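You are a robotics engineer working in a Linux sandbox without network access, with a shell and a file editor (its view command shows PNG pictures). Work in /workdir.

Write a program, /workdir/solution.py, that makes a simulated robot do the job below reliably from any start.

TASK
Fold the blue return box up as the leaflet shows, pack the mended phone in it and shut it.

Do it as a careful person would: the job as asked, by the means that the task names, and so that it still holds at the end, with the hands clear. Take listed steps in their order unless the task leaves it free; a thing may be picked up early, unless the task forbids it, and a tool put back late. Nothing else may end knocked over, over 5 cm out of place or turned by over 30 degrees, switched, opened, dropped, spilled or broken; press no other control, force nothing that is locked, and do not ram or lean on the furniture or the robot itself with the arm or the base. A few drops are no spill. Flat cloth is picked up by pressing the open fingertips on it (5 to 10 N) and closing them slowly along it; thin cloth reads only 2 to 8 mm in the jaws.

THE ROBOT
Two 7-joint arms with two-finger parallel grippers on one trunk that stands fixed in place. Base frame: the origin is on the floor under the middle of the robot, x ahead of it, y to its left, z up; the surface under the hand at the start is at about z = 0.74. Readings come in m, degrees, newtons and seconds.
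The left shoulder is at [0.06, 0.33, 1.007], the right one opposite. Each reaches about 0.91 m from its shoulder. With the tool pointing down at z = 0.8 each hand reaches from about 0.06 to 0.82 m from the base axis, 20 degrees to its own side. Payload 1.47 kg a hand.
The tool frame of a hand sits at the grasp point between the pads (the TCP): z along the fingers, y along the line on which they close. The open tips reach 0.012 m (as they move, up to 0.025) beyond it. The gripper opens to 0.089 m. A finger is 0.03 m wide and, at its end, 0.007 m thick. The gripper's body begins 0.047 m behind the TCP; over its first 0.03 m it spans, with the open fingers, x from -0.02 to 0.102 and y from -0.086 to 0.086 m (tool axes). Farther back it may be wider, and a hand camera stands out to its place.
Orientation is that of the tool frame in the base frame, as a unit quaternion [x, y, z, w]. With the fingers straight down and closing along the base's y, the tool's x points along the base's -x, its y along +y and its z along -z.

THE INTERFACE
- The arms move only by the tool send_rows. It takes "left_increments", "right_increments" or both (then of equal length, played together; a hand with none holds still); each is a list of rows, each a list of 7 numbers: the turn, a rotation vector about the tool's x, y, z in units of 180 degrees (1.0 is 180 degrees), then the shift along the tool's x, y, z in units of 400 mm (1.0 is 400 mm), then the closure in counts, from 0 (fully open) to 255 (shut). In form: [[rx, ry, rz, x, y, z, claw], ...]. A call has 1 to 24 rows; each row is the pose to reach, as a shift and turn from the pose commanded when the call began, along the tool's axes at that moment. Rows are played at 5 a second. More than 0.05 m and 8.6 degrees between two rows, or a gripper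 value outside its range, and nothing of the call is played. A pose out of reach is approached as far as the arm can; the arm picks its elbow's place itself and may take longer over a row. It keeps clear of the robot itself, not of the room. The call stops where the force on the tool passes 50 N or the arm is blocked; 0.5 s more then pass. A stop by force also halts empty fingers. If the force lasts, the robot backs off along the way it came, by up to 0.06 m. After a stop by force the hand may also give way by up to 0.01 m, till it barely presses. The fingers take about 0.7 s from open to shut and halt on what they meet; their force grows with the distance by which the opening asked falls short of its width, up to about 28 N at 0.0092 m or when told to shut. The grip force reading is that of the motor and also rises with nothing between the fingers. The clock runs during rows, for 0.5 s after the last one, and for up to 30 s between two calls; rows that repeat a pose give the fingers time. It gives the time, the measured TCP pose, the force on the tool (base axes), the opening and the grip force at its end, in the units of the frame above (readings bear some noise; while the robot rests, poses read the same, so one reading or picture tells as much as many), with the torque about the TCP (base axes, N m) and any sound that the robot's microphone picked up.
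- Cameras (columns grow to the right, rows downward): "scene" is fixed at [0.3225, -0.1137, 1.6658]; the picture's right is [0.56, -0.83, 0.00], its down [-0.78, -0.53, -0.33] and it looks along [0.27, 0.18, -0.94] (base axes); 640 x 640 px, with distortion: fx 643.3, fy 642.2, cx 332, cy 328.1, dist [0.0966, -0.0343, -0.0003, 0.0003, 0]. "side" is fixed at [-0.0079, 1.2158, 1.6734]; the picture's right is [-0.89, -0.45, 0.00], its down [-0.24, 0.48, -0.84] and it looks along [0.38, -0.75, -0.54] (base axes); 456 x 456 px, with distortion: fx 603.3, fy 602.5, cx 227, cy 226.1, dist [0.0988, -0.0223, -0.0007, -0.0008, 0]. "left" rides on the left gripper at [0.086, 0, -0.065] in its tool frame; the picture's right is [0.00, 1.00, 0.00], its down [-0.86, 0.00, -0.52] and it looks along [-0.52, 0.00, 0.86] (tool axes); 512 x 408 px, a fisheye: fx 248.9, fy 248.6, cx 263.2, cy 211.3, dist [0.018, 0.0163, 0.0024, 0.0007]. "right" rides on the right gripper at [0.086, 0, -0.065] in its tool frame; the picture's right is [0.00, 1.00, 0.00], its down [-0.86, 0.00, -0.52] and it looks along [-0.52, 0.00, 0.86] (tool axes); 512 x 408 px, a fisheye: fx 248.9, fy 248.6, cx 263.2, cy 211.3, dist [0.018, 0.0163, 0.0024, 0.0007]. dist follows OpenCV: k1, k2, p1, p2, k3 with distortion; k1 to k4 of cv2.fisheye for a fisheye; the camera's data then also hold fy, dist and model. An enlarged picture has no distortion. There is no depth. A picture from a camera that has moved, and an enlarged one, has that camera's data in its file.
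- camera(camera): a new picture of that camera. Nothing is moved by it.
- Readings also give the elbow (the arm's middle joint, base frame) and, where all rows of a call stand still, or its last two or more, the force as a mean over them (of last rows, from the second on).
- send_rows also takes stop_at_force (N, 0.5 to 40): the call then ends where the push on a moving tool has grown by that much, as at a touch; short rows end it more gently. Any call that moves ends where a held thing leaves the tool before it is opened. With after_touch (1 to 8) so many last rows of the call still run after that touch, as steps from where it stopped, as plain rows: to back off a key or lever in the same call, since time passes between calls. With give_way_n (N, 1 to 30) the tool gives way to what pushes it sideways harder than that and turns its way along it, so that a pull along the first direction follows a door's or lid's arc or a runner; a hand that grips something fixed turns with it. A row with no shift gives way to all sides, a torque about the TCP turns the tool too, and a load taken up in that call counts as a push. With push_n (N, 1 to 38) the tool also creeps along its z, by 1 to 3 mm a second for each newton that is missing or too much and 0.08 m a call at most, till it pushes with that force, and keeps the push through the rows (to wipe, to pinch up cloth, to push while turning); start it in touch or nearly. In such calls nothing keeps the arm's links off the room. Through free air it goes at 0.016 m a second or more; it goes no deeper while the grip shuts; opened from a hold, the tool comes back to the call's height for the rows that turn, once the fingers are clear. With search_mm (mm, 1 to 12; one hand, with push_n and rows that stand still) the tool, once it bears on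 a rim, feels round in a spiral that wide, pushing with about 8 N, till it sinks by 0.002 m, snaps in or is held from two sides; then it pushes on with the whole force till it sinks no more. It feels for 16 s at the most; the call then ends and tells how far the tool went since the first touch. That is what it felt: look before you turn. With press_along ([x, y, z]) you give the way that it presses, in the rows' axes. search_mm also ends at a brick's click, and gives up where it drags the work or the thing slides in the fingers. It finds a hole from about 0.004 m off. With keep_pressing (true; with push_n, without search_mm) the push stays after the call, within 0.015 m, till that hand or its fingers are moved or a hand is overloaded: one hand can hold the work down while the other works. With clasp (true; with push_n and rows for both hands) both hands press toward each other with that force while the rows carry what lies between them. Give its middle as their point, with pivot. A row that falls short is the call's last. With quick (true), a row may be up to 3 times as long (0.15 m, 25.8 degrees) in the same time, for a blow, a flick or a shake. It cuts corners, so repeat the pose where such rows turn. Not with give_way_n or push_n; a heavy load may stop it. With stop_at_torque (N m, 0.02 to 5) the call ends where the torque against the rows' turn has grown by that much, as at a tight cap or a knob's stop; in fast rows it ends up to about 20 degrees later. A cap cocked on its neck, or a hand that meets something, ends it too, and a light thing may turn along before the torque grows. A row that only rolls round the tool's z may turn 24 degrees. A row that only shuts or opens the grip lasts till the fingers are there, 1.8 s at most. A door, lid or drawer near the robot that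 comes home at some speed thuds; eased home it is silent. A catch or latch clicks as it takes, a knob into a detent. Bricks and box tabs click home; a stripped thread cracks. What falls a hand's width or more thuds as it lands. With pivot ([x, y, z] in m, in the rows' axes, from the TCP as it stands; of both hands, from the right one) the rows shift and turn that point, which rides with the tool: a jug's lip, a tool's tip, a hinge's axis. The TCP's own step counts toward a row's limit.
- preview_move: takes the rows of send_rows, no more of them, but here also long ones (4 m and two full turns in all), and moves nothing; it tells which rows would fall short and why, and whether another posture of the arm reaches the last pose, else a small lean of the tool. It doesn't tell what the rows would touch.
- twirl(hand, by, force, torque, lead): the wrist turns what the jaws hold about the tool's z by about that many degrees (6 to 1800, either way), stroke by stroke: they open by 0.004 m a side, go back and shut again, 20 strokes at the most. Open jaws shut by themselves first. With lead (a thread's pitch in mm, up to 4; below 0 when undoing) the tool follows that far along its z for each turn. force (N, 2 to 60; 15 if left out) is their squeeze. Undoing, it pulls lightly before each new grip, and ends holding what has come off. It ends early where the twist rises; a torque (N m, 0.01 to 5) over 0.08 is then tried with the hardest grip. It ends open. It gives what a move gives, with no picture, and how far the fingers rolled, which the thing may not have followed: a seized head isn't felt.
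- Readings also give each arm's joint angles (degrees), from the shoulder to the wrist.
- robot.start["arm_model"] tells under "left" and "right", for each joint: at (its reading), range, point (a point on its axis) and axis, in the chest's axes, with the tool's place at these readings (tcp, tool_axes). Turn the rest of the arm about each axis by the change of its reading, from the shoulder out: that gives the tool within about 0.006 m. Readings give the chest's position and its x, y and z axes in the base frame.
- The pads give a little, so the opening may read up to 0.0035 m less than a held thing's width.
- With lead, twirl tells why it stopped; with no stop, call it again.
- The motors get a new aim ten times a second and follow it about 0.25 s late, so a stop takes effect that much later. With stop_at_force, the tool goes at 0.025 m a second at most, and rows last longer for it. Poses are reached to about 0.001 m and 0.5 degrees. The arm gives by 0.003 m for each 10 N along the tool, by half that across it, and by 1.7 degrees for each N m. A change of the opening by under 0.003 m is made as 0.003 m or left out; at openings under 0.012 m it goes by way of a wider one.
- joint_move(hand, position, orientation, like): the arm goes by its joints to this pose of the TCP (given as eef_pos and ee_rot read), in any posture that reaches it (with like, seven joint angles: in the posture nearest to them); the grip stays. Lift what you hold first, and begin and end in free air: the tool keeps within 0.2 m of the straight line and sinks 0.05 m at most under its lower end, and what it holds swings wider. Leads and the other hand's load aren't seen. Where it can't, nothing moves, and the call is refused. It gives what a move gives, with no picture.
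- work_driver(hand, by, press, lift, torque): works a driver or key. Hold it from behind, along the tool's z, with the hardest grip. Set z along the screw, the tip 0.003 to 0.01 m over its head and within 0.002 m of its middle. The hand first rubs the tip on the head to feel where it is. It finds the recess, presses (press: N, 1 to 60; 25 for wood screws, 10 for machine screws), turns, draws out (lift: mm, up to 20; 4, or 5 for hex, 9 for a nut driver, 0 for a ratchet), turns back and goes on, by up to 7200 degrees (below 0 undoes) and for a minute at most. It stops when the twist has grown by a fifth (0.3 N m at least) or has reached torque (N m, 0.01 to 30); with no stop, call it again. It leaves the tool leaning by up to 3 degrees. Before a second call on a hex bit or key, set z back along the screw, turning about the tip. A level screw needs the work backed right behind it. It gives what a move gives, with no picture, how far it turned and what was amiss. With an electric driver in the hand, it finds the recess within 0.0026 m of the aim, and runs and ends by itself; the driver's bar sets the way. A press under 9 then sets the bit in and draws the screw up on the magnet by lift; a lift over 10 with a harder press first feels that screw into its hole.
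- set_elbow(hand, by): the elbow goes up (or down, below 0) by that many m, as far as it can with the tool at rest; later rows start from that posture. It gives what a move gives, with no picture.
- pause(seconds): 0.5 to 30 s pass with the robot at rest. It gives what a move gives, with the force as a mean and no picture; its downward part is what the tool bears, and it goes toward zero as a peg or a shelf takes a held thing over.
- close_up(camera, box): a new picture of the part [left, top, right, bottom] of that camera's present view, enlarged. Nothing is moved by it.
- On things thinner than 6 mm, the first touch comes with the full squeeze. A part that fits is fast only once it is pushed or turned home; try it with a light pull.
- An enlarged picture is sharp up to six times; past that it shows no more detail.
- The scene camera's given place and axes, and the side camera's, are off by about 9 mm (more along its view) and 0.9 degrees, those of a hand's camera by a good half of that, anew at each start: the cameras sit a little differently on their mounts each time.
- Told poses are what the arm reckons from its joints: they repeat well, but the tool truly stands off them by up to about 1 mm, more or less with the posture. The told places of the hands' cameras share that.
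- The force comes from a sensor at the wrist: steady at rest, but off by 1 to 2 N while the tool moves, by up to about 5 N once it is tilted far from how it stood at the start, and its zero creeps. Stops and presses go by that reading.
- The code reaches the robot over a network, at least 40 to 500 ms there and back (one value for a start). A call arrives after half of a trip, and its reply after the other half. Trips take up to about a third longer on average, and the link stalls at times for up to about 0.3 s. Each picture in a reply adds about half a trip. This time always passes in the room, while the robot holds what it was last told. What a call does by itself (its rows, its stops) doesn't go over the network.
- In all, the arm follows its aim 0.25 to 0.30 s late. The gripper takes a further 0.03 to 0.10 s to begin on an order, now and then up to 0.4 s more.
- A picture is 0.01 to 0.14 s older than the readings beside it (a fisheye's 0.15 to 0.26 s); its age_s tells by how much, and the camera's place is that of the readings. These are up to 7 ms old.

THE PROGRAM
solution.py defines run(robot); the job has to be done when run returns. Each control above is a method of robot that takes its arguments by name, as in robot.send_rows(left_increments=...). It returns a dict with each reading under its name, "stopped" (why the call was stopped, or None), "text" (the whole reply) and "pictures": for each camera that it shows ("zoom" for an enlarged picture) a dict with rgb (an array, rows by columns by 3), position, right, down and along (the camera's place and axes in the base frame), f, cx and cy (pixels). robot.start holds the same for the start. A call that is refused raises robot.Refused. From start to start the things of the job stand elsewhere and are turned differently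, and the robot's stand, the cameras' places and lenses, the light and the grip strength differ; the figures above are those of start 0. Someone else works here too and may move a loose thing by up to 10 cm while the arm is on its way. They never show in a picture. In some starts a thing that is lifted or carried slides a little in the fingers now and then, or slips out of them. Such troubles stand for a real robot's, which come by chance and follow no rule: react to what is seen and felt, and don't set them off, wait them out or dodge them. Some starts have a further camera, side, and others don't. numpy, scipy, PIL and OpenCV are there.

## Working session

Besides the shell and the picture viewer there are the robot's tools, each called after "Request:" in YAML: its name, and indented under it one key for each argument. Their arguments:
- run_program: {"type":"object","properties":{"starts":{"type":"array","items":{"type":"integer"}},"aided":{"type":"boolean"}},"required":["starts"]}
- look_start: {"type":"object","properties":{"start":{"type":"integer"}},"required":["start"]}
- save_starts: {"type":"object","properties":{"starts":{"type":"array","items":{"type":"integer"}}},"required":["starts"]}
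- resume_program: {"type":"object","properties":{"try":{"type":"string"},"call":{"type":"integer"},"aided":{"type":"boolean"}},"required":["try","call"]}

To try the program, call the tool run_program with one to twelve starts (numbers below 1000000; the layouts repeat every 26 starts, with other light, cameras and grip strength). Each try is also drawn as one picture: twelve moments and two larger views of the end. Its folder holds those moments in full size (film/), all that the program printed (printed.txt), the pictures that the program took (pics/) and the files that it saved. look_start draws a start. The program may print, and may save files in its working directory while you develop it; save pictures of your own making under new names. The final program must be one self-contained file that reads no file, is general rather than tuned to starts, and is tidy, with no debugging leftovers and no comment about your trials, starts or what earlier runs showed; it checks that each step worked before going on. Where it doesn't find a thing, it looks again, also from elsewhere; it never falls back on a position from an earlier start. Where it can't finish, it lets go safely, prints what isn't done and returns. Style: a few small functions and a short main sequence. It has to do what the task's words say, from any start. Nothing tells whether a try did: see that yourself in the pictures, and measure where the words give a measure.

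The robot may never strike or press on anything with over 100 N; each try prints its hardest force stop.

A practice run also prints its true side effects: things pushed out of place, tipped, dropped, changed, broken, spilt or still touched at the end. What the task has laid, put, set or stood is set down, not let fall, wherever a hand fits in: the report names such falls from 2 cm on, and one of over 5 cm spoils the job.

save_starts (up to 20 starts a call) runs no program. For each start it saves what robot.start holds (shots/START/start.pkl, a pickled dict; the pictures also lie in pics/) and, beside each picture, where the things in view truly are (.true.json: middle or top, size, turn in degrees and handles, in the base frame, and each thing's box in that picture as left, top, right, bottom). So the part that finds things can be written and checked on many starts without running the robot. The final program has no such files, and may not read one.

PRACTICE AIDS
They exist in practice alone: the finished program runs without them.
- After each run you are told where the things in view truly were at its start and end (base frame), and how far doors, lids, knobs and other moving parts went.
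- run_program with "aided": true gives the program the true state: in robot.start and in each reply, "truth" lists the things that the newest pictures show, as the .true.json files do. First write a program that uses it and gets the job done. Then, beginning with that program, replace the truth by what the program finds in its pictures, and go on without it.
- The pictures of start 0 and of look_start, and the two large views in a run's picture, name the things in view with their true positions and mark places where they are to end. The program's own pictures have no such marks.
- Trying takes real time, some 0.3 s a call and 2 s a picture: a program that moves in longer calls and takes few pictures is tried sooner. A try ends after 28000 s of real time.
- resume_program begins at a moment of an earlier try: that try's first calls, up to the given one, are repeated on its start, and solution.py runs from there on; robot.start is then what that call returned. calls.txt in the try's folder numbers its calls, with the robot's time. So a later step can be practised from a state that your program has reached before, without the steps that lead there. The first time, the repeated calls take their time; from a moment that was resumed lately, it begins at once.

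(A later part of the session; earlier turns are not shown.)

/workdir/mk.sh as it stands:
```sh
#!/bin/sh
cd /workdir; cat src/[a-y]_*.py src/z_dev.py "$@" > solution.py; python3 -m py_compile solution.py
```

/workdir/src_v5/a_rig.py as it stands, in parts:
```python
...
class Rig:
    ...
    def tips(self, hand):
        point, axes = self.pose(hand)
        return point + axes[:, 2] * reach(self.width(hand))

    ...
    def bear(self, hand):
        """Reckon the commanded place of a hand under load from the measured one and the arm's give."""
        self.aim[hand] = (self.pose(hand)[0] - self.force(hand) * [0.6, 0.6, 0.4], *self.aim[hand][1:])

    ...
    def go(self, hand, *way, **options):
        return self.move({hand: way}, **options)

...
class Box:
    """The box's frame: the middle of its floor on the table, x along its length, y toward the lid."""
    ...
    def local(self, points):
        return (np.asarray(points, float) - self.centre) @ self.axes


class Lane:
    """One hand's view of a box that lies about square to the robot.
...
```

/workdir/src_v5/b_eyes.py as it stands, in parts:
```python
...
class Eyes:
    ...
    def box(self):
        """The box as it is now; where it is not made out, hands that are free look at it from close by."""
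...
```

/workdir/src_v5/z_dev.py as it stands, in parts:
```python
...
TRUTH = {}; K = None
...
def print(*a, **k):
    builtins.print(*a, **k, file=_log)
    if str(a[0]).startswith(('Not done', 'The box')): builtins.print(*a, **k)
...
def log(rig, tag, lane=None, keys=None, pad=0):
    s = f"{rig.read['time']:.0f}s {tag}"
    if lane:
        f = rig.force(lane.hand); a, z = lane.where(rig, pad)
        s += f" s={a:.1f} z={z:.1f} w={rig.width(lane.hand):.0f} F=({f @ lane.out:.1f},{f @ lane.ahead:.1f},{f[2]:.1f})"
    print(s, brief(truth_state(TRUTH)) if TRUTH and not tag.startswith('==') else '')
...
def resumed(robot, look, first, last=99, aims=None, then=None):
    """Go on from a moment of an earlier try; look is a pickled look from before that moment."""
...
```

```bash
cd /workdir && cat src/b_blank.py src/b_eyes.py src/d_fold.py
```

```text
def cut_blank():
    """The panels of the flat blank by name: parent, direction and distance of the hinge, and outline."""
    def both(half):
        return half + [(-x, y) for x, y in half[::-1]]

    panels = {
        'floor': (None, None, 0, both([(99.8, -57.9), (99.8, 57.9)])),
        'front wall': ('floor', (0, -1), 56.4, both([(4, -94.5), (9, -98.5), (11, -105), (96.5, -105), (96.5, -55)])),
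        'back wall': ('floor', (0, 1), 56.4, both([(96.5, 55), (96.5, 106.2)])),
        'lid': ('back wall', (0, 1), 104.7, both([(89, 103.5), (89, 217)])),
        'tuck flap': ('lid', (0, 1), 214.3, both([(83.7, 213), (83.7, 239), (79.5, 249.5), (71.5, 256.5), (62, 259.3)]))}
    ear = [(95, 60), (145, 60), (149, 64), (149, 87.5), (124, 101.7), (95, 103.3)]
    for side, sign in (('left', -1), ('right', 1)):
        for name, parent, hinge, outline in (
                ('front ear', 'front wall', 95, [(x, -y) for x, y in ear]),
                ('back ear', 'back wall', 95, ear),
                ('outer wall', 'floor', 98.3, [(97, -58.4), (148.2, -58.4), (148.2, 58.4), (97, 58.4)]),
                ('wall top', side + ' outer wall', 146.2, [(144.9, -54.5), (154.7, -54.5), (154.7, 54.5), (144.9, 54.5)]),
                ('inner wall', side + ' wall top', 153.2, [(152, -54.4), (201.7, -51.7), (201.7, 51.7), (152, 54.4)]),
                ('lid wing', 'lid', 87, [(86, 107.2), (99, 111.7), (113, 126.6), (127.6, 155.5), (127.6, 196.4), (86, 210.6)])):
            panels[f'{side} {name}'] = (parent, (sign, 0), hinge, [(sign * x, y) for x, y in outline])
    return panels


PANELS = cut_blank()
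NAMES = list(PANELS)
STATE = ['x', 'y', 'z', 'yaw', 'tilt', 'roll'] + NAMES[1:]


class Card:
    """The blank as a jointed model; its state gives the floor's place and the angle of each other panel's hinge."""

    def __init__(self):
        self.masks = np.zeros((len(NAMES), 600, 600), np.uint8)
        self.turned_by = np.zeros((len(NAMES), len(NAMES) + 2), bool)
        self.turned_by[:, :3] = True
        borders = []
        for k, (parent, _, _, outline) in enumerate(PANELS.values()):
            outline = np.array(outline, np.float32)
            cv2.fillPoly(self.masks[k], [np.int32((outline + 300) * 16)], 1, shift=4)
            if parent:
                self.turned_by[k] = self.turned_by[NAMES.index(parent)]
                self.turned_by[k, k + 2] = True
            for a, b in zip(outline, np.roll(outline, -1, axis=0)):
                length = np.linalg.norm(b - a)
                outward = np.array([b[1] - a[1], a[0] - b[0]]) / length * np.sign(cv2.contourArea(outline, True))
                borders += [(k, *(a + (b - a) * s / length), *outward) for s in np.arange(length % 5 / 2 + 2.5, length - 2, 5)]
        borders = np.array(borders)
        self.owner, self.border, self.outward = borders[:, 0].astype(int), borders[:, 1:3], borders[:, 3:]
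        self.cut = ~self.covers((self.border + 1.5 * self.outward)[None]).any(0)
        grid = np.mgrid[-300:300:8, -300:300:8].reshape(2, -1).T
        self.inside = grid[self.covers(grid[None]).any(0)]

    def covers(self, points):
        """For each panel, whether it covers these points of the flat blank."""
        index = np.clip(np.rint(points + 300), 0, 599).astype(int)
        return self.masks[np.arange(len(NAMES))[:, None], index[..., 1], index[..., 0]] > 0

    def fold(self, state):
        """Each panel's axes and origin, and each joint's axis and pivot."""
        origin, level = state[:3] + 1.5 * UP, turn(UP, state[3])
        back, axes = origin + 56.4 * level[:, 1], level @ turn([-1, 0, 0], state[4]) @ turn([0, 1, 0], state[5])
        frames, joints = [(axes, back - 56.4 * axes[:, 1])], [(UP, origin), (-level[:, 0], back), (axes[:, 1], back)]
        for (parent, way, distance, _), angle in zip(list(PANELS.values())[1:], state[6:]):
            axes, origin = frames[NAMES.index(parent)]
            axis, pivot = axes @ [way[1], -way[0], 0], origin + axes[:, :2] @ way * distance
            swing = turn(axis, angle)
            frames.append((swing @ axes, pivot + swing @ (origin - pivot)))
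            joints.append((axis, pivot))
        return [np.array(column) for column in (*zip(*frames), *zip(*joints))]

    def place(self, state, points):
        """Where points of the flat blank are in this state."""
        axes, origins, _, _ = self.fold(state)
        points = np.asarray(points, float)
        owner = self.covers(points[None]).argmax(0)
        return np.einsum('nij,nj->ni', axes[owner, :, :2], points) + origins[owner]

    def contour(self, view, axes, origins):
        """The border points at which this view should show blue ending: points, outward normals, owners, mm a pixel."""
        eyes = np.einsum('pji,pj->pi', axes, view.eye - origins)
        faces = 1.5 * np.sign(eyes[:, 2])
        own = axes[self.owner]
        points = np.einsum('nij,nj->ni', own, np.c_[self.border, faces[self.owner]]) + origins[self.owner]
        outward = np.einsum('nij,nj->ni', own[:, :, :2], self.outward)
        rays = points - view.eye
        normals = np.cross(rays, np.cross(outward, own[:, :, 2]))
        normals *= (np.sign((normals * outward).sum(1)) / np.linalg.norm(normals, axis=1))[:, None]
        scale = np.linalg.norm(rays, axis=1) / view.lens['f']

        def depths(pixels):
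            ways = (rays + pixels * scale[:, None] * normals) @ axes
            far = (faces - eyes[:, 2])[:, None] / ways[..., 2]
            hit = self.covers(eyes[:, None, :2] + far[..., None] * ways[..., :2])
            return np.where(hit & (far > 0), far, np.inf)

        inner, outer = depths(-3), depths(3).min(0)
        brown = self.cut & ((outward * rays).sum(1) < 0) & (np.abs((own[:, :, 2] * normals).sum(1)) > 0.8 * scale)
        bare = inner[self.owner, np.arange(len(points))] < inner.min(0) + 0.002
        keep = bare & (np.isinf(outer) | brown & (outer > 1.02)) & view.sees(points)
        return points[keep], normals[keep], self.owner[keep], scale[keep]


CARD = Card()


CAMERAS = ['scene', 'left', 'right']
BLEED = {'scene': 0.12, 'left': 0.45, 'right': 0.45}      # pixels by which the bright table eats into the dark card
MOUNT_LEEWAY = {'scene': [10, 10, 15, 1, 1, 1], 'left': [5, 5, 5, 0.6, 0.6, 0.6], 'right': [5, 5, 5, 0.6, 0.6, 0.6]}
FLAT_LEEWAY = np.r_[50, 50, 0.05, 20, 0.02, 0.02, np.full(len(NAMES) - 1, 0.05)]
LEEWAY = np.r_[20, 20, 0.3, 10, 0.5, 0.3, np.full(len(NAMES) - 1, 2.5)]
SPANS = (16, 11, 7, 4, 3, 2)


def colour_cast(picture):
    """The tinge of a camera and of the light, from the bright part of a picture that shows mostly the pale table."""
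    pixels = picture['rgb'].reshape(-1, 3)
    pixels = pixels[pixels.max(1) < 250]
    white = np.median(pixels[pixels.sum(1) > np.percentile(pixels.sum(1), 70)], axis=0)
    return white / white.mean()


class View:
    """One picture, with its colours and its camera's place corrected."""

    def __init__(self, camera, picture, cast, mount):
        self.camera, self.lens = camera, picture
        red, green, blue = cv2.split(cv2.GaussianBlur(np.float32(picture['rgb'] / cast), (0, 0), 0.7))
        self.tint, self.blue = blue - red, (blue - red) / (red + green + blue + 30)
        self.red = (red - np.maximum(green, blue)) / (red + green + blue + 30)
        self.mount(mount)

    def mount(self, correction):
        axes = np.array([self.lens[axis] for axis in ('right', 'down', 'along')])
        self.eye = 1000 * np.array(self.lens['position']) + correction[:3] @ axes
        self.axes = turn(correction[3:], 1).T @ axes

    def project(self, points):
        x, y, z = np.moveaxis((points - self.eye) @ self.axes.T, -1, 0)
        k, radius = self.lens['dist'], np.hypot(x, y) + 1e-9
        angle = np.minimum(np.arctan2(radius, z), 1.5)
        if self.lens['model'] == 'fisheye':
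            bent = angle * np.polyval([*k[::-1], 1], angle ** 2)
            x, y = x * bent / radius, y * bent / radius
        else:
            square = np.minimum(np.tan(angle), 1) ** 2
            x, y, bend = x * square ** 0.5 / radius, y * square ** 0.5 / radius, np.polyval([k[4], k[1], k[0], 1], square)
            x, y = (x * bend + 2 * k[2] * x * y + k[3] * (square + 2 * x * x),
                    y * bend + 2 * k[3] * x * y + k[2] * (square + 2 * y * y))
        return np.stack([self.lens['f'] * x + self.lens['cx'], self.lens['fy'] * y + self.lens['cy']], -1)

    def sees(self, points):
        pixels, size = self.project(points), np.array(self.blue.shape[::-1])
        lit = self.lens['model'] != 'fisheye' or np.linalg.norm(pixels - size / 2, axis=-1) < 0.52 * size[0]
        return np.all((pixels > 4) & (pixels < size - 5), axis=-1) & lit

    def sample(self, image, pixels):
        return cv2.remap(image, pixels.astype(np.float32), None, cv2.INTER_LINEAR, borderMode=cv2.BORDER_REPLICATE)

    def edges(self, points, normals, scale, span):
        """How far along its normal the blue ends at each point, within about span; nan where it does not."""
        if not len(points):
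            return np.zeros(0)
        step, offsets = np.maximum(scale, span / 9), np.arange(-12, 13)
        start = self.project(points)
        pixels = start[:, None] + offsets[:, None] * (self.project(points + normals * step[:, None]) - start)[:, None]
        tint, blue = self.sample(self.tint, pixels), self.sample(self.blue, pixels)
        fall = tint[:, 1:-3] - tint[:, 3:-1]
        ends = (blue[:, :-4] > 0.12) & (blue[:, 4:] < np.minimum(0.5 * blue[:, :-4], blue[:, :-4] - 0.1))
        ends = ends[:, 1:-1] & (fall[:, 1:-1] >= np.maximum(fall[:, :-2], fall[:, 2:])) & (fall[:, 1:-1] > 4)
        best = np.where(ends, np.abs(offsets[3:-3]), 99).argmin(1)
        before, peak, after = (fall[np.arange(len(best)), best + k] for k in range(3))
        found = (best - 9 + 0.5 * (after - before) / (2 * peak - before - after + 1e-6).clip(1e-6)) * step + BLEED[self.camera] * scale
        return np.where(ends.any(1) & (np.abs(found) < np.maximum(span, 2 * scale)), found, np.nan)


def agreement(views, state, span):
    """How many of the model's border points lie on an edge in these views, and how many there are."""
    axes, origins, _, _ = CARD.fold(state)
    hits = count = 0
    for view in views:
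        points, normals, _, scale = CARD.contour(view, axes, origins)
        off = view.edges(points, normals, scale, 2 * span)
        hits, count = hits + np.nansum(np.exp(-(off / np.maximum(span, scale)) ** 2)), count + len(off)
    return hits, count


def equations(views, state, span):
    """The normal equations that draw the model onto the edges, for a change of the state and of the mounts."""
    axes, origins, joints, pivots = CARD.fold(state)
    normal = pull = 0
    for view in views:
        points, normals, owner, scale = CARD.contour(view, axes, origins)
        off = view.edges(points, normals, scale, span)
        points, normals, owner, scale, off = (a[np.isfinite(off)] for a in (points, normals, owner, scale, off))
        mounts = np.zeros((len(off), len(CAMERAS), 6))
        twist = np.radians(np.cross(normals, points - view.eye))
        mounts[:, CAMERAS.index(view.camera)] = np.c_[-normals @ view.axes.T, twist @ view.axes.T]
        turns = np.radians(np.einsum('nji,ni->nj', np.cross(joints, points[:, None] - pivots), normals)) * CARD.turned_by[owner]
        slope = np.c_[normals, turns, mounts.reshape(len(off), 6 * len(CAMERAS))]
        spread = np.hypot(0.5 * scale, span / 5)
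        weight = 0.2 / (spread ** 2 + off ** 2 / 2) / (1 + (off / spread / 3) ** 2)
        normal, pull = normal + slope.T @ (weight[:, None] * slope), pull + slope.T @ (weight * off)
    return normal, pull


def fit(views, state, leeway, spans, mounts=None):
    """Fit the model to the views, looking for edges within each span in turn; given mounts, these are corrected too."""
    guess, size = np.r_[state, np.zeros(6 * len(CAMERAS))], len(state)
    leeway = np.r_[leeway, np.concatenate([MOUNT_LEEWAY[camera] if mounts else np.full(6, 1e-4) for camera in CAMERAS])]
    values = guess.copy()
    for span in spans:
        normal, pull = equations(views, values[:size], span)
        values += np.linalg.solve(normal + np.diag(leeway ** -2), pull + (guess - values) / leeway ** 2)
        if mounts:
            mounts.update(zip(CAMERAS, values[size:].reshape(-1, 6)))
            for view in views:
                view.mount(mounts[view.camera])
    return values[:size]


def search(views, state):
    """The few places on the table where the model, folded as it is, covers most blue."""
    cell, corner = 6, np.array([0, -560, TABLE])
    grid = np.stack([*np.mgrid[:190, :190] * cell, np.zeros((190, 190))], -1) + corner
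    shape = CARD.place(np.r_[np.zeros(6), state[6:]], CARD.inside)
    levels = np.rint(shape[:, 2] / 24)
    maps = {level: np.mean([(view.sample(view.blue, view.project(grid + 24 * level * UP)) > 0.12) * view.sees(grid + 24 * level * UP)
                            for view in views], axis=0, dtype=np.float32) for level in np.unique(levels)}
    found = []
    for yaw in range(-180, 180, 6):
        cells, cover = np.rint(shape @ turn(UP, yaw)[:2].T / cell).astype(int) + 50, 0
        for level, blue in maps.items():
            stamp = np.zeros((101, 101), np.float32)
            np.add.at(stamp, tuple(cells[levels == level].T), 1)
            cover = cover + cv2.filter2D(blue, -1, stamp, borderType=cv2.BORDER_CONSTANT)
        found.append((cover.max(), *grid.reshape(-1, 3)[cover.argmax()], yaw))
    peaks = [this for k, this in enumerate(found) if this >= max(found[k - 1], found[(k + 1) % len(found)])]
    return [np.r_[place[1:], 0, 0, state[6:]] for place in sorted(peaks, reverse=True)[:4]]


def merit(views, state):
    hits, count = agreement(views, state, 1.5)
    return hits - 0.3 * count


def share(views, state, span=1.5):
    hits, count = agreement(views, state, span)
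    return hits / (count + 20)


def follow(views, state, changes):
    """The model fitted to the views, with each expected change tried as done, part done and not done."""
    goal, leeway = state.copy(), LEEWAY.copy()
    groups = [[STATE.index(name) for name in change] for change in changes]
    for group, change in zip(groups, changes):
        goal[group], leeway[group] = list(change.values()), 12
    best = fit(views, goal, leeway, SPANS)
    for group in groups:
        trials = [(merit(views, best) + 5, best)]
        for k in (0, 0.35, 0.7, 1.2):
            start = np.r_[best[:4], np.where(leeway > 10, best, goal)[4:]]
            start[group] = (state + k * (goal - state))[group]
            trial = fit(views, start, leeway, SPANS)
            trials.append((merit(views, trial), trial))
        best = max(trials, key=lambda trial: trial[0])[1]
    return best


def red_slabs(view):
    """The red patches on the table in this view: how far each is from the phone's size, its middle and its heading."""
    cell, corner = 1.5, np.array([100, -520, TABLE + 10])
    grid = np.stack([*np.mgrid[:560, :620] * cell, np.zeros((560, 620))], -1) + corner
    red = ((view.sample(view.red, view.project(grid)) > 0.14) & view.sees(grid)).astype(np.uint8)
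    red = cv2.morphologyEx(red, cv2.MORPH_CLOSE, np.ones((7, 7)))
    for outline in cv2.findContours(red, cv2.RETR_EXTERNAL, cv2.CHAIN_APPROX_SIMPLE)[0]:
        corners = cv2.boxPoints(cv2.minAreaRect(outline))[:, ::-1] * cell + corner[:2]
        short, long = sorted((corners[1] - corners[0], corners[2] - corners[1]), key=np.linalg.norm)
        misfit = abs(np.linalg.norm(long) - 119) + 2 * abs(np.linalg.norm(short) - 51)
        yield misfit, np.r_[corners.mean(0), TABLE], np.degrees(np.arctan2(long[1], long[0]))


class Eyes:
    """Keeps track of the box and the phone with the scene camera and the two hand cameras."""

    def __init__(self, rig):
        self.rig, self.state, self.changes = rig, np.zeros(len(STATE)), []
        self.mounts = {camera: np.zeros(6) for camera in CAMERAS}
        self.casts = {camera: colour_cast(rig.robot.start['pictures'][camera]) for camera in CAMERAS}
        self.lay = self.seen = None

    def look(self, cameras=CAMERAS):
        self.rig.note(self.rig.robot.pause(seconds=0.5))
        return [View(camera, self.rig.robot.camera(camera=camera)['pictures'][camera], self.casts[camera], self.mounts[camera])
                for camera in cameras]

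    def look_from(self, hand, point, heading):
        self.rig.go(hand, *self.rig.swing(hand, point, heading, 0))
        return self.look([hand])

    def find_blank(self, views):
        return max((fit(views, place, FLAT_LEEWAY, SPANS) for place in search(views, self.state)), key=lambda state: merit(views, state))

    def calibrate(self):
        """Find the flat blank, and from several views of it how the cameras really sit."""
        park(self.rig, 12)
        first = self.look(['scene'])
        for _ in range(3):
            self.mounts, views = {camera: np.zeros(6) for camera in CAMERAS}, []
            x, y, _ = CARD.place(self.find_blank(self.look(['scene'])), [MIDDLE[:2]])[0]
            for hand, side in SIDE.items():
                for ahead, out, height, heading in ((-130, 130, 170, 90), (25, 150, 110, 45), (15, 0, 200, 0), (-110, -10, 130, -80)):
                    views += self.look_from(hand, [np.clip(x, 400, 700) + ahead, y / 3 + out * side, TABLE + height], heading * side)
                withdraw(self.rig)
                park(self.rig, 12)
            views += self.look(['scene'])
            self.state = fit(views, self.find_blank(views[-1:]), FLAT_LEEWAY, (60, 50, 40, 30, 22, *SPANS, 2), self.mounts)
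            if min(share([view], self.state) for view in views) > 0.35:
                first[0].mount(self.mounts['scene'])
                self.lay = CARD.place(self.find_blank(first), [MIDDLE[:2]])[0]
                return
        raise Trouble('the blank was not found')

    def expect(self, *changes):
        """Note what the last moves should have done to the box, for the next look to test."""
        self.changes += changes

    def track(self, views):
        """The state that fits these views best: near the last one, or else anywhere on the table."""
        state = follow(views, self.state, self.changes)
        if share(views, state) < 0.55:
            expected = {name: value for change in self.changes for name, value in change.items()}
            folded = np.array([expected.get(name, value) for name, value in zip(STATE, self.state)])
            places = [fit(views, place, LEEWAY, SPANS) for place in search(views, folded) if abs(wrap(place[3] - folded[3])) < 120]
            place = max([state] + places, key=lambda place: merit(views, place))
            hinges = [change for change in self.changes if 'x' not in change]
            state = max(state, follow(views, np.r_[place[:4], self.state[4:]], hinges), key=lambda state: merit(views, state))
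        return state

    def box(self):
        """The box as it is now; where it is not made out, hands that are free look at it from close by."""
        if self.seen and self.seen[0] is self.rig.read:
            return self.seen[1]
        views = self.look()
        state = self.track(views)
        if share(views, state) < 0.3 and not at_work(self.rig):
            views = self.look(['scene'])
            for hand, side in SIDE.items():
                views += self.look_from(hand, np.r_[self.state[:2], TABLE] + [0, 130 * side, 260], 0)
            withdraw(self.rig)
            state = self.track(views)
        if share(views, state) < 0.3:
            raise Trouble('the box was lost from sight')
        for name in ['x', 'y', 'yaw', *(name for change in self.changes for name in change)]:
            self.state[STATE.index(name)] = state[STATE.index(name)]
        self.changes, self.seen = [], (self.rig.read, Box(state[0], state[1], wrap(state[3]), state))
        return self.seen[1]

    def phone(self):
        """The phone's middle on the table and the heading of its long side."""
        views = self.look()
        for lookout in (np.r_[self.state[:2], TABLE] + [20, -40, 240], [400, -250, TABLE + 240], [620, -200, TABLE + 240], None):
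            misfit, *found = min((slab for view in views for slab in red_slabs(view)), key=lambda slab: slab[0], default=[99])
            if misfit < 40:
                return found
            if lookout is not None:
                withdraw(self.rig)
                views = self.look_from('right', lookout, 0)
        raise Trouble('the phone was not found')


def hold(rig, lane, s, force, lean, above):
    """Keep the card pressed on the table with shut fingertips."""
    hand = lane.hand
    rig.go(hand, lane.pose(s, 75, lean), lane.pose(s, above, lean))
    toward = np.array([60, 330 * SIDE[hand], 0]) - rig.tips(hand) * [1, 1, 0]
    if above > 9:
        rig.go(hand, *[rig.aim[hand]] * 8, push_n=force / 2)
    rig.go(hand, *[rig.aim[hand]] * 9, push_n=force, keep_pressing=True, along=0.4 * toward / np.linalg.norm(toward) - UP)
    log(rig, 'hold', lane, K)


def raise_edge(rig, lane, edge, force, path):
    """Catch a flat panel's edge with one finger pad and swing it up, so that it stays a little raised.

    The path gives how far inward and upward the pad goes, and the tool's lean."""
    hand = lane.hand

    def pad(s, z, lean=6):
        return lane.pose(s, z, lean, 45, 1)

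    rig.go(hand, pad(edge + 8, 80), pad(edge + 8, 7), step=25)
    rig.rest(hand)
    zero, z = rig.force(hand), -1
    for _ in range(6):
        rig.go(hand, *[pad(edge + 8, z)] * 3, step=4)
        excess = (rig.force(hand) - zero)[2] - 3
        log(rig, f'table {z:.1f}', lane, K, 1)
        if abs(excess) < 1.5:
            break
        z += excess / 2
    s = edge - force / 2
    for _ in range(6):
        rig.go(hand, *[pad(s, z)] * 3, step=3)
        felt = rig.force(hand) - zero
        missing = force + 0.3 * felt[2] - felt @ lane.out
        log(rig, f'edge {s:.1f}', lane, K, 1)
        if missing < 1:
            break
        s -= min(missing * 0.7, 3.5)
    z = lane.where(rig, 1)[1]
    rig.go(hand, *[pad(s - inward, z + up, lean) for inward, up, lean in path], step=7)
    log(rig, 'lifted', lane, K, 1)
    s, z = lane.where(rig, 1)
    rig.go(hand, pad(s + 20, z + 12, 30), lane.pose(edge + 25, max(z + 12, 50), 35), step=15)


def slip_under(rig, lane, edge, depth, lean):
    """Put the shut fingertips under a raised edge."""
    rig.go(lane.hand, lane.pose(edge + 25, 55, lean), lane.pose(edge + 20, 18, lean), step=20)
    rig.settle(lane.hand)
    rig.go(lane.hand, lane.pose(edge + 18, 6, lean), step=10)
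    log(rig, 'rest', lane, K)
    rig.go(lane.hand, lane.pose(edge - depth, 6, lean), step=8)


def behind(lane, hinge, radius, angle, lean, base=1.5):
    """The pose in which the shut fingertips bear on the outside of a panel that stands at this angle."""
    return lane.pose(hinge + radius * cos(angle) + 1.5 * sin(angle) + 6.5 * cos(lean),
                     base + radius * sin(angle) - 1.5 * cos(angle) - 6.5 * sin(lean), lean)


def crease(rig, lane, angle, lean, radius):
    """Push an upright long wall over to this angle, let the fold set, and back away."""
    hand, goal = lane.hand, behind(lane, 56.4, radius, angle, lean)
    rig.go(hand, behind(lane, 56.4, radius, 85, lean), step=12)
    rig.go(hand, *[behind(lane, 56.4, radius, a, lean) for a in np.linspace(85, angle, 20)], goal, step=10)
    for _ in range(4):
        log(rig, 'over', lane, K)
        lag = goal[0] - rig.pose(hand)[0]
        if np.linalg.norm(lag) < 1.2:
            break
        rig.go(hand, *[rig.shifted(hand, lag)] * 2, step=4)
    rig.note(rig.robot.pause(seconds=12))
    log(rig, 'held', lane, K)
    rig.go(hand, *[behind(lane, 56.4, radius, a, lean) for a in (125, 105, 90)], lane.pose(112, 35, lean), step=12)


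def raise_front(rig, eyes):
    """Prise the front edge off the table, then overbend the front wall so that it stands by itself."""
    box = eyes.box()
    left, right = Lane(box, 'left', -32), Lane(box, 'right', -32)
    park(rig, 10, box.centre[0])
    if box.angles['front wall'] < 35:
        hold(rig, left, 82, 18, 15, 9)
        raise_edge(rig, right, 104.5, 6, ((3, 28, 10), (10.5, 55, 15), (23, 80, 19), (35, 96, 23), (48, 110, 26)))
        eyes.expect({'tilt': 11, 'back wall': 11})
        box = eyes.box()
        left, right = Lane(box, 'left', -32), Lane(box, 'right', -32)
        if box.height((40, -104)) < 15:
            raise Trouble('the front edge slipped off the finger')
        slip_under(rig, right, 104.5, 10, 35)
        rig.rise(['left'], 45)
        hold(rig, left, -8, 15, 35, 25)
    else:
        hold(rig, left, -8, 15, 35, 25)
        slip_under(rig, right, 104.5, 0, 35)
    rig.go('right', *[behind(right, 56.4, 36, a, 35) for a in (35, 50, 65, 80)], step=10)
    eyes.expect({'front wall': 70}, {'tilt': 4})
    crease(rig, Lane(eyes.box(), 'right', -32), 150, 35, 36)
    eyes.expect({'front wall': 88, 'left front ear': -18, 'right front ear': -18}, {'tilt': 13})


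def raise_back(rig, eyes):
    """Swing the lid up and overbend the back wall so that it stands by itself."""
    box = eyes.box()
    left, right = Lane(box, 'left', -15), Lane(box, 'right', -15)
    park(rig, -6, box.centre[0])
    rig.move({'left': [left.pose(290, 120, 35)], 'right': [right.pose(120, 100, 30), right.pose(15, 100, 15)]})
    hold(rig, right, 16, 13, 15, 25)
    eyes.expect({'tilt': 0})
    box = eyes.box()
    left = Lane(box, 'left', -15)
    if box.angles['back wall'] < 45:
        slip_under(rig, left, 260, 14, 45)
        angles = 8, 15, 22, 30, 40, 50, 60, 70, 80, 88
        rig.go('left', *[behind(left, 56.4, np.interp(a, [60, 88], [186, 165]), a, 50) for a in angles], step=25)
        log(rig, 'lid up', left, K)
        eyes.expect({'back wall': 80, 'lid': 9})
        left = Lane(eyes.box(), 'left', -15)
    else:
        rig.go('left', left.pose(230, 45, 48), left.pose(112, 30, 48), behind(left, 56.4, 49, 55, 48), step=20)
    crease(rig, left, 138, 48, 49)
    rig.go('left', left.pose(230, 45, 48), step=25)
    eyes.expect({'back wall': 77}, {'lid': -21})


def swivel(rig, eyes, box, goal):
    """Slide and turn the box to the goal by the wall that the right hand holds."""
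    by, (point, axes, _) = wrap(goal.yaw - box.yaw), rig.aim['right']
    rig.go('right', *[(box.centre + k * (goal.centre - box.centre) + turn(UP, k * by) @ (point - box.centre), turn(UP, k * by) @ axes, 0)
                      for k in np.linspace(0, 1, 13)[1:]], step=25)
    eyes.expect({'x': goal.centre[0], 'y': goal.centre[1], 'yaw': box.angles['yaw'] + by})


def is_at(box, goal):
    return abs(wrap(box.yaw - goal.yaw)) < 6 and np.linalg.norm(box.centre - goal.centre) < 22


def turn_by_front(rig, eyes, goal):
    """Take the upright front wall from above and turn the box by it."""
    box = eyes.box()
    grip, axes = box.at((-60, -58, 18)), pointing_down(box.yaw)
    park(rig, 2, box.centre[0])
    rig.go('right', *rig.swing('right', grip + 75 * UP, box.yaw, 45))
    rig.go('right', tips_at(grip, axes, 45), step=20)
    rig.go('right', tips_at(grip, axes, 0), gape=12)
    log(rig, f'pinched {rig.width("right"):.1f}', None, K)
    swivel(rig, eyes, box, goal)
```

```bash
cd /workdir && ls; ls -d */ | head -30; ls dev; for r in 088 096 099; do grep -H " ear s=" runs/${r}_*/log.txt tries/${r}_*/log.txt 2>/dev/null | cut -c1-150; done | head -90
```

```text
__pycache__
dev
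final_v1.py
mk.sh
pics
runs
shots
solution.py
src
src_v1
src_v2
src_v3
src_v4
src_v5
start0
__pycache__/
dev/
pics/
runs/
shots/
src/
src_v1/
src_v2/
src_v3/
src_v4/
src_v5/
start0/
all0.png
all1.png
all2.png
blk.py
cam.py
d1.py
d2.py
e1.py
e2.py
e3.py
e4.py
e5.py
e6.py
ed.py
elbow.py
film.py
final.py
geo.py
h1.py
ik.py
ik2.py
ik3.py
l1.py
l2.py
l3.py
lib.py
lint.py
mock.py
mont.py
mosaic.npy
o1.py
o2.py
ortho.png
p1.py
peaks.py
pv.py
pv2.py
pv3.py
pv4.py
pv5.py
r1.py
refit.py
rep0.py
rep1.py
rep2.py
rolls.py
room.py
sheet.py
sum.py
sum.sh
tags.py
tri.py
v.png
w1.py
w10.py
w2.py
w3.py
w4.py
w5.py
w6.py
w7.py
w8.py
w9.py
wall.py
x1.py
x2.py
x3.py
runs/088_start34/log.txt:313s ear s=70.4 z=17.8 w=0 F=(0.8,-0.4,-0.1) [504,66,91] fw=87 bw=89 l=-21 lfe=142 rfe=-22
runs/088_start34/log.txt:329s ear s=84.0 z=16.6 w=0 F=(18.6,1.3,0.9) [519,87,98] fw=86 bw=89 l=-21 lfe=82 lbe=90 rfe=-22 rbe=8
runs/088_start34/log.txt:382s ear s=71.0 z=17.9 w=0 F=(0.7,0.5,-0.4) [507,68,90] fw=86 bw=89 l=-21 lfe=82 lbe=145 rfe=-22
runs/088_start34/log.txt:474s ear s=70.4 z=17.3 w=0 F=(1.3,-1.4,0.0) [508,69,91] fw=88 bw=90 l=-21 lfe=90 lbe=90 low=90 lwt=81 liw=99 rfe=147
runs/088_start34/log.txt:489s ear s=70.2 z=17.2 w=0 F=(1.1,-0.3,-0.1) [508,68,91] fw=88 bw=90 l=-21 lfe=90 lbe=90 low=90 lwt=81 liw=99 rfe=85 rbe=145
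runs/088_start36/log.txt:333s ear s=70.7 z=16.6 w=0 F=(0.5,-0.3,0.2) [505,64,90] fw=88 bw=90 l=-19 lfe=144 rfe=-25
runs/088_start36/log.txt:349s ear s=69.0 z=16.2 w=0 F=(0.3,0.3,0.0) [505,65,90] fw=87 bw=90 l=-19 lfe=84 lbe=147 rfe=-25
runs/088_start36/log.txt:441s ear s=69.9 z=18.4 w=0 F=(0.8,-1.5,-0.1) [504,63,91] fw=88 bw=90 l=-19 lfe=90 lbe=90 low=90 lwt=89 liw=91 rfe=145
runs/088_start36/log.txt:456s ear s=70.3 z=18.3 w=0 F=(0.9,-0.2,-0.1) [503,63,91] fw=88 bw=90 l=-19 lfe=90 lbe=90 low=90 lwt=89 liw=91 rfe=85 rbe=141
runs/088_start37/log.txt:337s ear s=69.5 z=17.2 w=0 F=(0.4,-0.7,1.1) [474,66,90] fw=88 bw=90 l=-22 lfe=144 rfe=-26
runs/088_start37/log.txt:352s ear s=69.5 z=16.8 w=0 F=(0.4,0.0,1.2) [475,66,90] fw=87 bw=90 l=-22 lfe=84 lbe=146 rfe=-26
runs/088_start37/log.txt:452s ear s=69.9 z=17.5 w=0 F=(0.1,-0.3,-1.0) [476,68,90] fw=88 bw=90 l=-22 lfe=90 lbe=90 low=90 lwt=88 liw=93 rfe=146
runs/088_start37/log.txt:468s ear s=70.5 z=16.9 w=0 F=(0.2,0.6,-0.8) [475,68,90] fw=88 bw=90 l=-22 lfe=90 lbe=90 low=90 lwt=88 liw=93 rfe=85 rbe=142
runs/088_start38/log.txt:307s ear s=69.7 z=17.0 w=0 F=(1.4,-0.1,0.2) [505,66,91] fw=86 bw=90 l=-20 lfe=143 rfe=-23
runs/088_start38/log.txt:322s ear s=70.1 z=17.0 w=0 F=(1.1,1.2,-0.4) [505,66,91] fw=86 bw=90 l=-20 lfe=83 lbe=148 rfe=-23
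runs/088_start38/log.txt:414s ear s=70.3 z=16.3 w=0 F=(1.1,-0.2,0.0) [503,67,91] fw=88 bw=90 l=-20 lfe=90 lbe=90 low=90 lwt=85 liw=96 rfe=145
runs/088_start38/log.txt:429s ear s=70.2 z=16.9 w=0 F=(0.7,0.9,0.0) [503,67,91] fw=88 bw=90 l=-20 lfe=90 lbe=90 low=90 lwt=85 liw=96 rfe=84 rbe=142
runs/088_start40/log.txt:384s ear s=69.9 z=16.7 w=0 F=(0.6,-0.3,-1.9) [553,65,90] fw=85 bw=90 l=-21 lfe=144 rfe=-12
runs/088_start40/log.txt:400s ear s=69.9 z=16.8 w=0 F=(0.7,0.2,-1.8) [554,65,90] fw=84 bw=89 l=-21 lfe=83 lbe=147 rfe=-12
runs/088_start40/log.txt:498s ear s=70.6 z=17.4 w=0 F=(0.8,0.1,0.2) [555,67,89] fw=88 bw=89 l=-21 lfe=90 lbe=90 low=90 lwt=83 liw=97 rfe=146
runs/088_start40/log.txt:514s ear s=71.0 z=17.7 w=0 F=(0.7,1.2,-0.1) [554,67,90] fw=88 bw=89 l=-21 lfe=90 lbe=90 low=90 lwt=83 liw=97 rfe=85 rbe=144
runs/088_start41/log.txt:354s ear s=69.6 z=16.6 w=0 F=(0.2,-0.4,-0.4) [562,67,90] fw=88 bw=90 l=-20 lfe=142 rfe=-26
runs/088_start41/log.txt:370s ear s=70.0 z=16.5 w=0 F=(0.2,0.8,-0.6) [563,68,90] fw=87 bw=90 l=-20 lfe=82 lbe=150 rfe=-26
runs/088_start41/log.txt:465s ear s=70.1 z=17.5 w=0 F=(1.4,-0.0,0.4) [562,68,90] fw=88 bw=90 l=-20 lfe=90 lbe=90 low=90 lwt=87 liw=94 rfe=144
runs/088_start41/log.txt:480s ear s=70.8 z=17.7 w=0 F=(1.5,0.7,-0.2) [563,67,90] fw=88 bw=90 l=-20 lfe=90 lbe=90 low=90 lwt=87 liw=94 rfe=82 rbe=145
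runs/096_start42/log.txt:300s ear s=70.5 z=16.7 w=0 F=(3.6,-1.5,-1.9) [502,68,91] fw=88 bw=90 l=-21 lfe=144 rfe=-26
runs/096_start42/log.txt:315s ear s=70.8 z=16.2 w=0 F=(3.6,-0.3,-2.2) [502,69,91] fw=87 bw=90 l=-21 lfe=82 lbe=148 rfe=-26
runs/096_start42/log.txt:411s ear s=69.9 z=17.5 w=0 F=(0.1,-0.2,0.1) [502,70,91] fw=88 bw=90 l=-21 lfe=90 lbe=90 low=90 lwt=91 liw=90 rfe=142
runs/096_start42/log.txt:426s ear s=69.9 z=17.5 w=0 F=(0.3,0.8,0.7) [502,69,91] fw=88 bw=90 l=-21 lfe=90 lbe=90 low=90 lwt=91 liw=90 rfe=82 rbe=146
runs/096_start43/log.txt:310s ear s=69.5 z=18.7 w=0 F=(0.1,-0.7,-0.1) [504,65,91] fw=85 bw=90 l=-21 lfe=144 rfe=-13
runs/096_start43/log.txt:327s ear s=70.0 z=17.8 w=0 F=(-0.5,0.1,-1.1) [504,65,90] fw=84 bw=90 l=-21 lfe=83 lbe=147 rfe=-13
runs/096_start43/log.txt:417s ear s=68.9 z=17.9 w=0 F=(-0.3,0.8,-1.1) [503,66,91] fw=88 bw=90 l=-21 lfe=90 lbe=90 low=90 lwt=89 liw=92 rfe=147
runs/096_start43/log.txt:433s ear s=69.2 z=17.6 w=0 F=(-0.0,1.7,-0.8) [503,65,91] fw=88 bw=90 l=-21 lfe=90 lbe=90 low=90 lwt=89 liw=92 rfe=84 rbe=144
runs/096_start45/log.txt:438s ear s=69.9 z=16.7 w=0 F=(0.6,0.1,-0.5) [491,66,91] fw=88 bw=90 l=-20 lfe=145 rfe=-29
runs/096_start45/log.txt:454s ear s=69.5 z=17.3 w=0 F=(0.6,0.9,-0.1) [492,67,91] fw=87 bw=89 l=-20 lfe=84 lbe=147 rfe=-29
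runs/096_start45/log.txt:554s ear s=71.0 z=16.2 w=0 F=(0.7,1.6,-1.1) [491,68,90] fw=88 bw=90 l=-21 lfe=90 lbe=90 low=90 lwt=90 liw=91 rfe=146
runs/096_start45/log.txt:570s ear s=71.5 z=16.0 w=0 F=(0.8,2.1,-0.7) [492,67,90] fw=88 bw=90 l=-21 lfe=90 lbe=90 low=90 lwt=90 liw=91 rfe=85 rbe=142
runs/096_start46/log.txt:319s ear s=69.4 z=18.0 w=0 F=(0.7,0.0,0.5) [506,64,90] fw=87 bw=90 l=-22 lfe=145 rfe=-26
runs/096_start46/log.txt:334s ear s=69.5 z=17.8 w=0 F=(0.7,0.8,0.3) [507,65,90] fw=87 bw=90 l=-22 lfe=84 lbe=148 rfe=-26
runs/096_start46/log.txt:423s ear s=71.1 z=17.3 w=0 F=(0.5,-0.8,0.4) [507,63,90] fw=88 bw=90 l=-22 lfe=90 lbe=90 low=90 lwt=87 liw=94 rfe=146
runs/096_start46/log.txt:438s ear s=71.7 z=17.0 w=0 F=(0.9,0.1,0.7) [506,63,90] fw=88 bw=90 l=-22 lfe=90 lbe=90 low=90 lwt=87 liw=94 rfe=85 rbe=139
runs/096_start47/log.txt:357s ear s=70.2 z=17.0 w=0 F=(1.8,1.4,0.1) [504,68,91] fw=85 bw=90 l=-21 lfe=144 rfe=-25
runs/096_start47/log.txt:372s ear s=70.0 z=17.6 w=0 F=(2.2,2.7,0.1) [504,68,91] fw=85 bw=90 l=-21 lfe=84 lbe=144 rfe=-24
runs/096_start47/log.txt:470s ear s=71.0 z=17.1 w=0 F=(0.3,-0.1,-0.1) [503,68,91] fw=88 bw=90 l=-22 lfe=90 lbe=90 low=90 lwt=90 liw=91 rfe=146
runs/096_start47/log.txt:485s ear s=70.6 z=16.9 w=0 F=(0.2,0.8,0.1) [504,67,91] fw=88 bw=90 l=-22 lfe=90 lbe=90 low=90 lwt=90 liw=91 rfe=84 rbe=145
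runs/096_start49/log.txt:348s ear s=69.5 z=17.5 w=0 F=(0.3,0.7,-0.3) [519,66,91] fw=87 bw=90 l=-21 lfe=144 rfe=-25
runs/096_start49/log.txt:364s ear s=69.4 z=17.5 w=0 F=(0.1,1.7,-0.8) [521,67,91] fw=86 bw=89 l=-21 lfe=84 lbe=148 rfe=-25
runs/096_start49/log.txt:463s ear s=71.4 z=17.1 w=0 F=(1.0,0.8,-1.0) [518,70,91] fw=88 bw=90 l=-21 lfe=90 lbe=90 low=90 lwt=86 liw=94 rfe=147
runs/096_start49/log.txt:478s ear s=71.4 z=16.6 w=0 F=(1.0,1.6,-0.4) [518,69,91] fw=88 bw=90 l=-21 lfe=90 lbe=90 low=90 lwt=86 liw=94 rfe=85 rbe=140
runs/096_start50/log.txt:376s ear s=71.4 z=16.0 w=0 F=(0.1,-0.2,0.1) [507,63,90] fw=88 bw=90 l=-21 lfe=144 rfe=-24
runs/096_start50/log.txt:392s ear s=71.0 z=15.7 w=0 F=(0.7,0.7,-0.4) [507,64,90] fw=87 bw=90 l=-21 lfe=84 lbe=143 rfe=-24
runs/096_start50/log.txt:496s ear s=69.5 z=17.6 w=0 F=(0.1,0.1,-1.0) [507,63,90] fw=88 bw=90 l=-21 lfe=90 lbe=90 low=90 lwt=90 liw=91 rfe=144
runs/096_start50/log.txt:512s ear s=69.8 z=17.6 w=0 F=(0.6,0.9,-0.5) [507,62,90] fw=88 bw=90 l=-21 lfe=90 lbe=90 low=90 lwt=90 liw=91 rfe=83 rbe=145
runs/096_start51/log.txt:404s ear s=71.2 z=14.4 w=0 F=(-1.1,-2.2,-0.5) [505,65,90] fw=86 bw=90 l=-21 lfe=142 rfe=-20
runs/096_start51/log.txt:422s ear s=70.5 z=15.1 w=0 F=(-0.9,-1.0,-0.5) [505,66,90] fw=85 bw=90 l=-21 lfe=83 lbe=145 rfe=-20
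runs/096_start51/log.txt:531s ear s=70.9 z=17.1 w=0 F=(0.2,-0.4,1.1) [504,64,91] fw=88 bw=90 l=-21 lfe=90 lbe=90 low=90 lwt=81 liw=99 rfe=147
runs/096_start51/log.txt:548s ear s=70.4 z=16.5 w=0 F=(0.4,0.8,0.5) [505,63,90] fw=88 bw=90 l=-21 lfe=90 lbe=90 low=90 lwt=81 liw=99 rfe=85 rbe=146
runs/099_start1015/log.txt:364s ear s=70.3 z=17.3 w=0 F=(0.8,-0.4,-0.6) [530,68,90] fw=88 bw=90 l=-21 lfe=145 rfe=-27
runs/099_start1015/log.txt:379s ear s=70.4 z=16.9 w=0 F=(1.1,0.0,-0.7) [530,68,90] fw=87 bw=90 l=-21 lfe=84 lbe=147 rfe=-26
runs/099_start1015/log.txt:474s ear s=69.4 z=18.0 w=0 F=(0.3,-1.2,0.1) [529,71,90] fw=88 bw=90 l=-21 lfe=90 lbe=90 low=90 lwt=82 liw=99 rfe=147
runs/099_start1015/log.txt:490s ear s=69.3 z=17.8 w=0 F=(0.6,-0.1,-0.2) [530,71,90] fw=88 bw=90 l=-21 lfe=90 lbe=90 low=90 lwt=82 liw=99 rfe=85 rbe=14
runs/099_start1019/log.txt:380s ear s=70.3 z=16.8 w=0 F=(1.0,-0.9,0.1) [434,67,91] fw=85 bw=90 l=-22 lfe=141 rfe=-12
runs/099_start1019/log.txt:396s ear s=70.3 z=16.7 w=0 F=(0.4,0.1,0.3) [434,68,91] fw=84 bw=90 l=-22 lfe=82 lbe=146 rfe=-12
runs/099_start1019/log.txt:497s ear s=69.6 z=16.9 w=0 F=(0.5,0.5,0.1) [432,68,91] fw=88 bw=90 l=-22 lfe=90 lbe=90 low=90 lwt=89 liw=92 rfe=146
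runs/099_start1019/log.txt:513s ear s=70.1 z=16.6 w=0 F=(0.4,1.3,0.3) [433,67,91] fw=88 bw=90 l=-22 lfe=90 lbe=90 low=90 lwt=89 liw=92 rfe=85 rbe=147
runs/099_start1036/log.txt:306s ear s=70.0 z=17.2 w=0 F=(1.0,-0.2,0.3) [503,66,91] fw=85 bw=90 l=-19 lfe=142 rfe=-13
runs/099_start1036/log.txt:322s ear s=69.5 z=15.9 w=0 F=(1.2,0.5,0.2) [504,67,90] fw=84 bw=90 l=-19 lfe=81 lbe=149 rfe=-13
runs/099_start1036/log.txt:410s ear s=70.8 z=16.3 w=0 F=(2.0,0.1,0.5) [502,68,91] fw=88 bw=90 l=-19 lfe=90 lbe=90 low=90 lwt=87 liw=93 rfe=148
runs/099_start1036/log.txt:425s ear s=70.9 z=16.6 w=0 F=(1.9,1.0,0.7) [502,67,91] fw=88 bw=90 l=-19 lfe=90 lbe=90 low=90 lwt=87 liw=93 rfe=86 rbe=140
```

```bash
cd /workdir && sed -n 218,232p runs/088_start34/calls.txt | cut -c1-220; grep -n "LOOK2[89]\|LOOK3[01]\|clamped" runs/088_start34/log.txt; cat dev/x1.py | head -40; ls runs | tail -12
```

```text
218 304.2 s camera
219 304.4 s camera
220 304.5 s camera
221 309.0 s send_rows
222 313.0 s send_rows
223 318.6 s pause
224 322.8 s send_rows
225 325.4 s send_rows
226 328.9 s send_rows
227 334.5 s pause
228 337.9 s send_rows
229 339.0 s pause
230 339.1 s camera
231 339.2 s camera
232 339.3 s camera
49:281s LOOK28 0.58 [502,64,90] fw=91 bw=75 l=-22 lfe=-22 rfe=-23 | err (2.3,-0.5,-0.0) 
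52:301s clamped s=82.0 z=18.4 w=3 F=(1.6,-2.8,8.6) [503,65,90] fw=89 bw=90 l=-21 lfe=-22 rfe=-22
53:304s LOOK29 0.54 [505,66,90] fw=90 bw=90 l=-22 lfe=-22 rfe=-21 | err (1.7,1.1,0.1) 
58:339s LOOK30 0.69 [506,67,90] fw=86 bw=90 l=-23 lfe=77 lbe=50 rfe=-21 | err (1.2,0.5,-0.6) 
60:351s LOOK31 0.59 [506,66,91] fw=85 bw=81 l=-25 lfe=77 lbe=49 rfe=-22 | err (1.1,-0.8,0.5) 
62:370s clamped s=83.0 z=17.2 w=3 F=(1.8,-3.1,8.4) [507,68,91] fw=86 bw=90 l=-21 lfe=82 lbe=51 rfe=-22

def run(robot):
    def then(rig, eyes):
        hand = 'right'; rig.aim['left'] = (*rig.pose('left'), 0); rig.bear('left')
        box = eyes.box()
        lane = Lane(box, hand, -12)
        stand_wall(rig, lane)
        rig.go(hand, lane.pose(120, 130, 12, 54), lane.pose(190, 130))
        log(rig, 'escaped', lane, K)
        catch_wall(rig, lane); roll_wall(rig, lane); press_top(rig, lane)
    resumed(robot, '/workdir/runs/096_start43/look031.pkl', 99, aims={'left': 0, 'right': 0}, then=then)
099_start1015
099_start1019
099_start1036
100_start1015
101_start1015
102_start43
103_start43
104_start43
105_start43
106_start43
107_start43
108_start34
```

```bash
cd /workdir && cat > dev/x1.py <<'E'

def run(robot):
    def then(rig, eyes):
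        hand = 'right'; rig.aim['left'] = (*rig.pose('left'), 0); rig.bear('left')
        lane = Lane(Box(505.0, 66.0, 90.3), hand)
        def pose(s, inward, z=17):
            return lane.pose(s, z, 50, v=-(56.4 - inward))
        log(rig, 'begin', lane, K)
        print(lane.box.local(rig.tips(hand)))
        for p in ((123, -5), (120, 10), (113, 25), (107, 31), (104, 34), (101, 36), (97, 36.5), (93, 37), (89, 37.5), (85, 38), (76, 37), (70, 36)):
            rig.go(hand, pose(*p), step=10)
            log(rig, f'{p}', lane, K)
            print('    ', {n: TRUTH[n]['now'] for n in ('left back ear', 'left front ear', 'back wall', 'front wall', 'left outer wall')}, TRUTH['blue return box']['tilt'])
        print(TRUTH['left back ear']); print(TRUTH['blue return box'])
    resumed(robot, '/workdir/runs/088_start34/look029.pkl', 99, aims={'left': 0, 'right': 0}, then=then)
E
./mk.sh dev/x1.py
```

```text
(no output)
```

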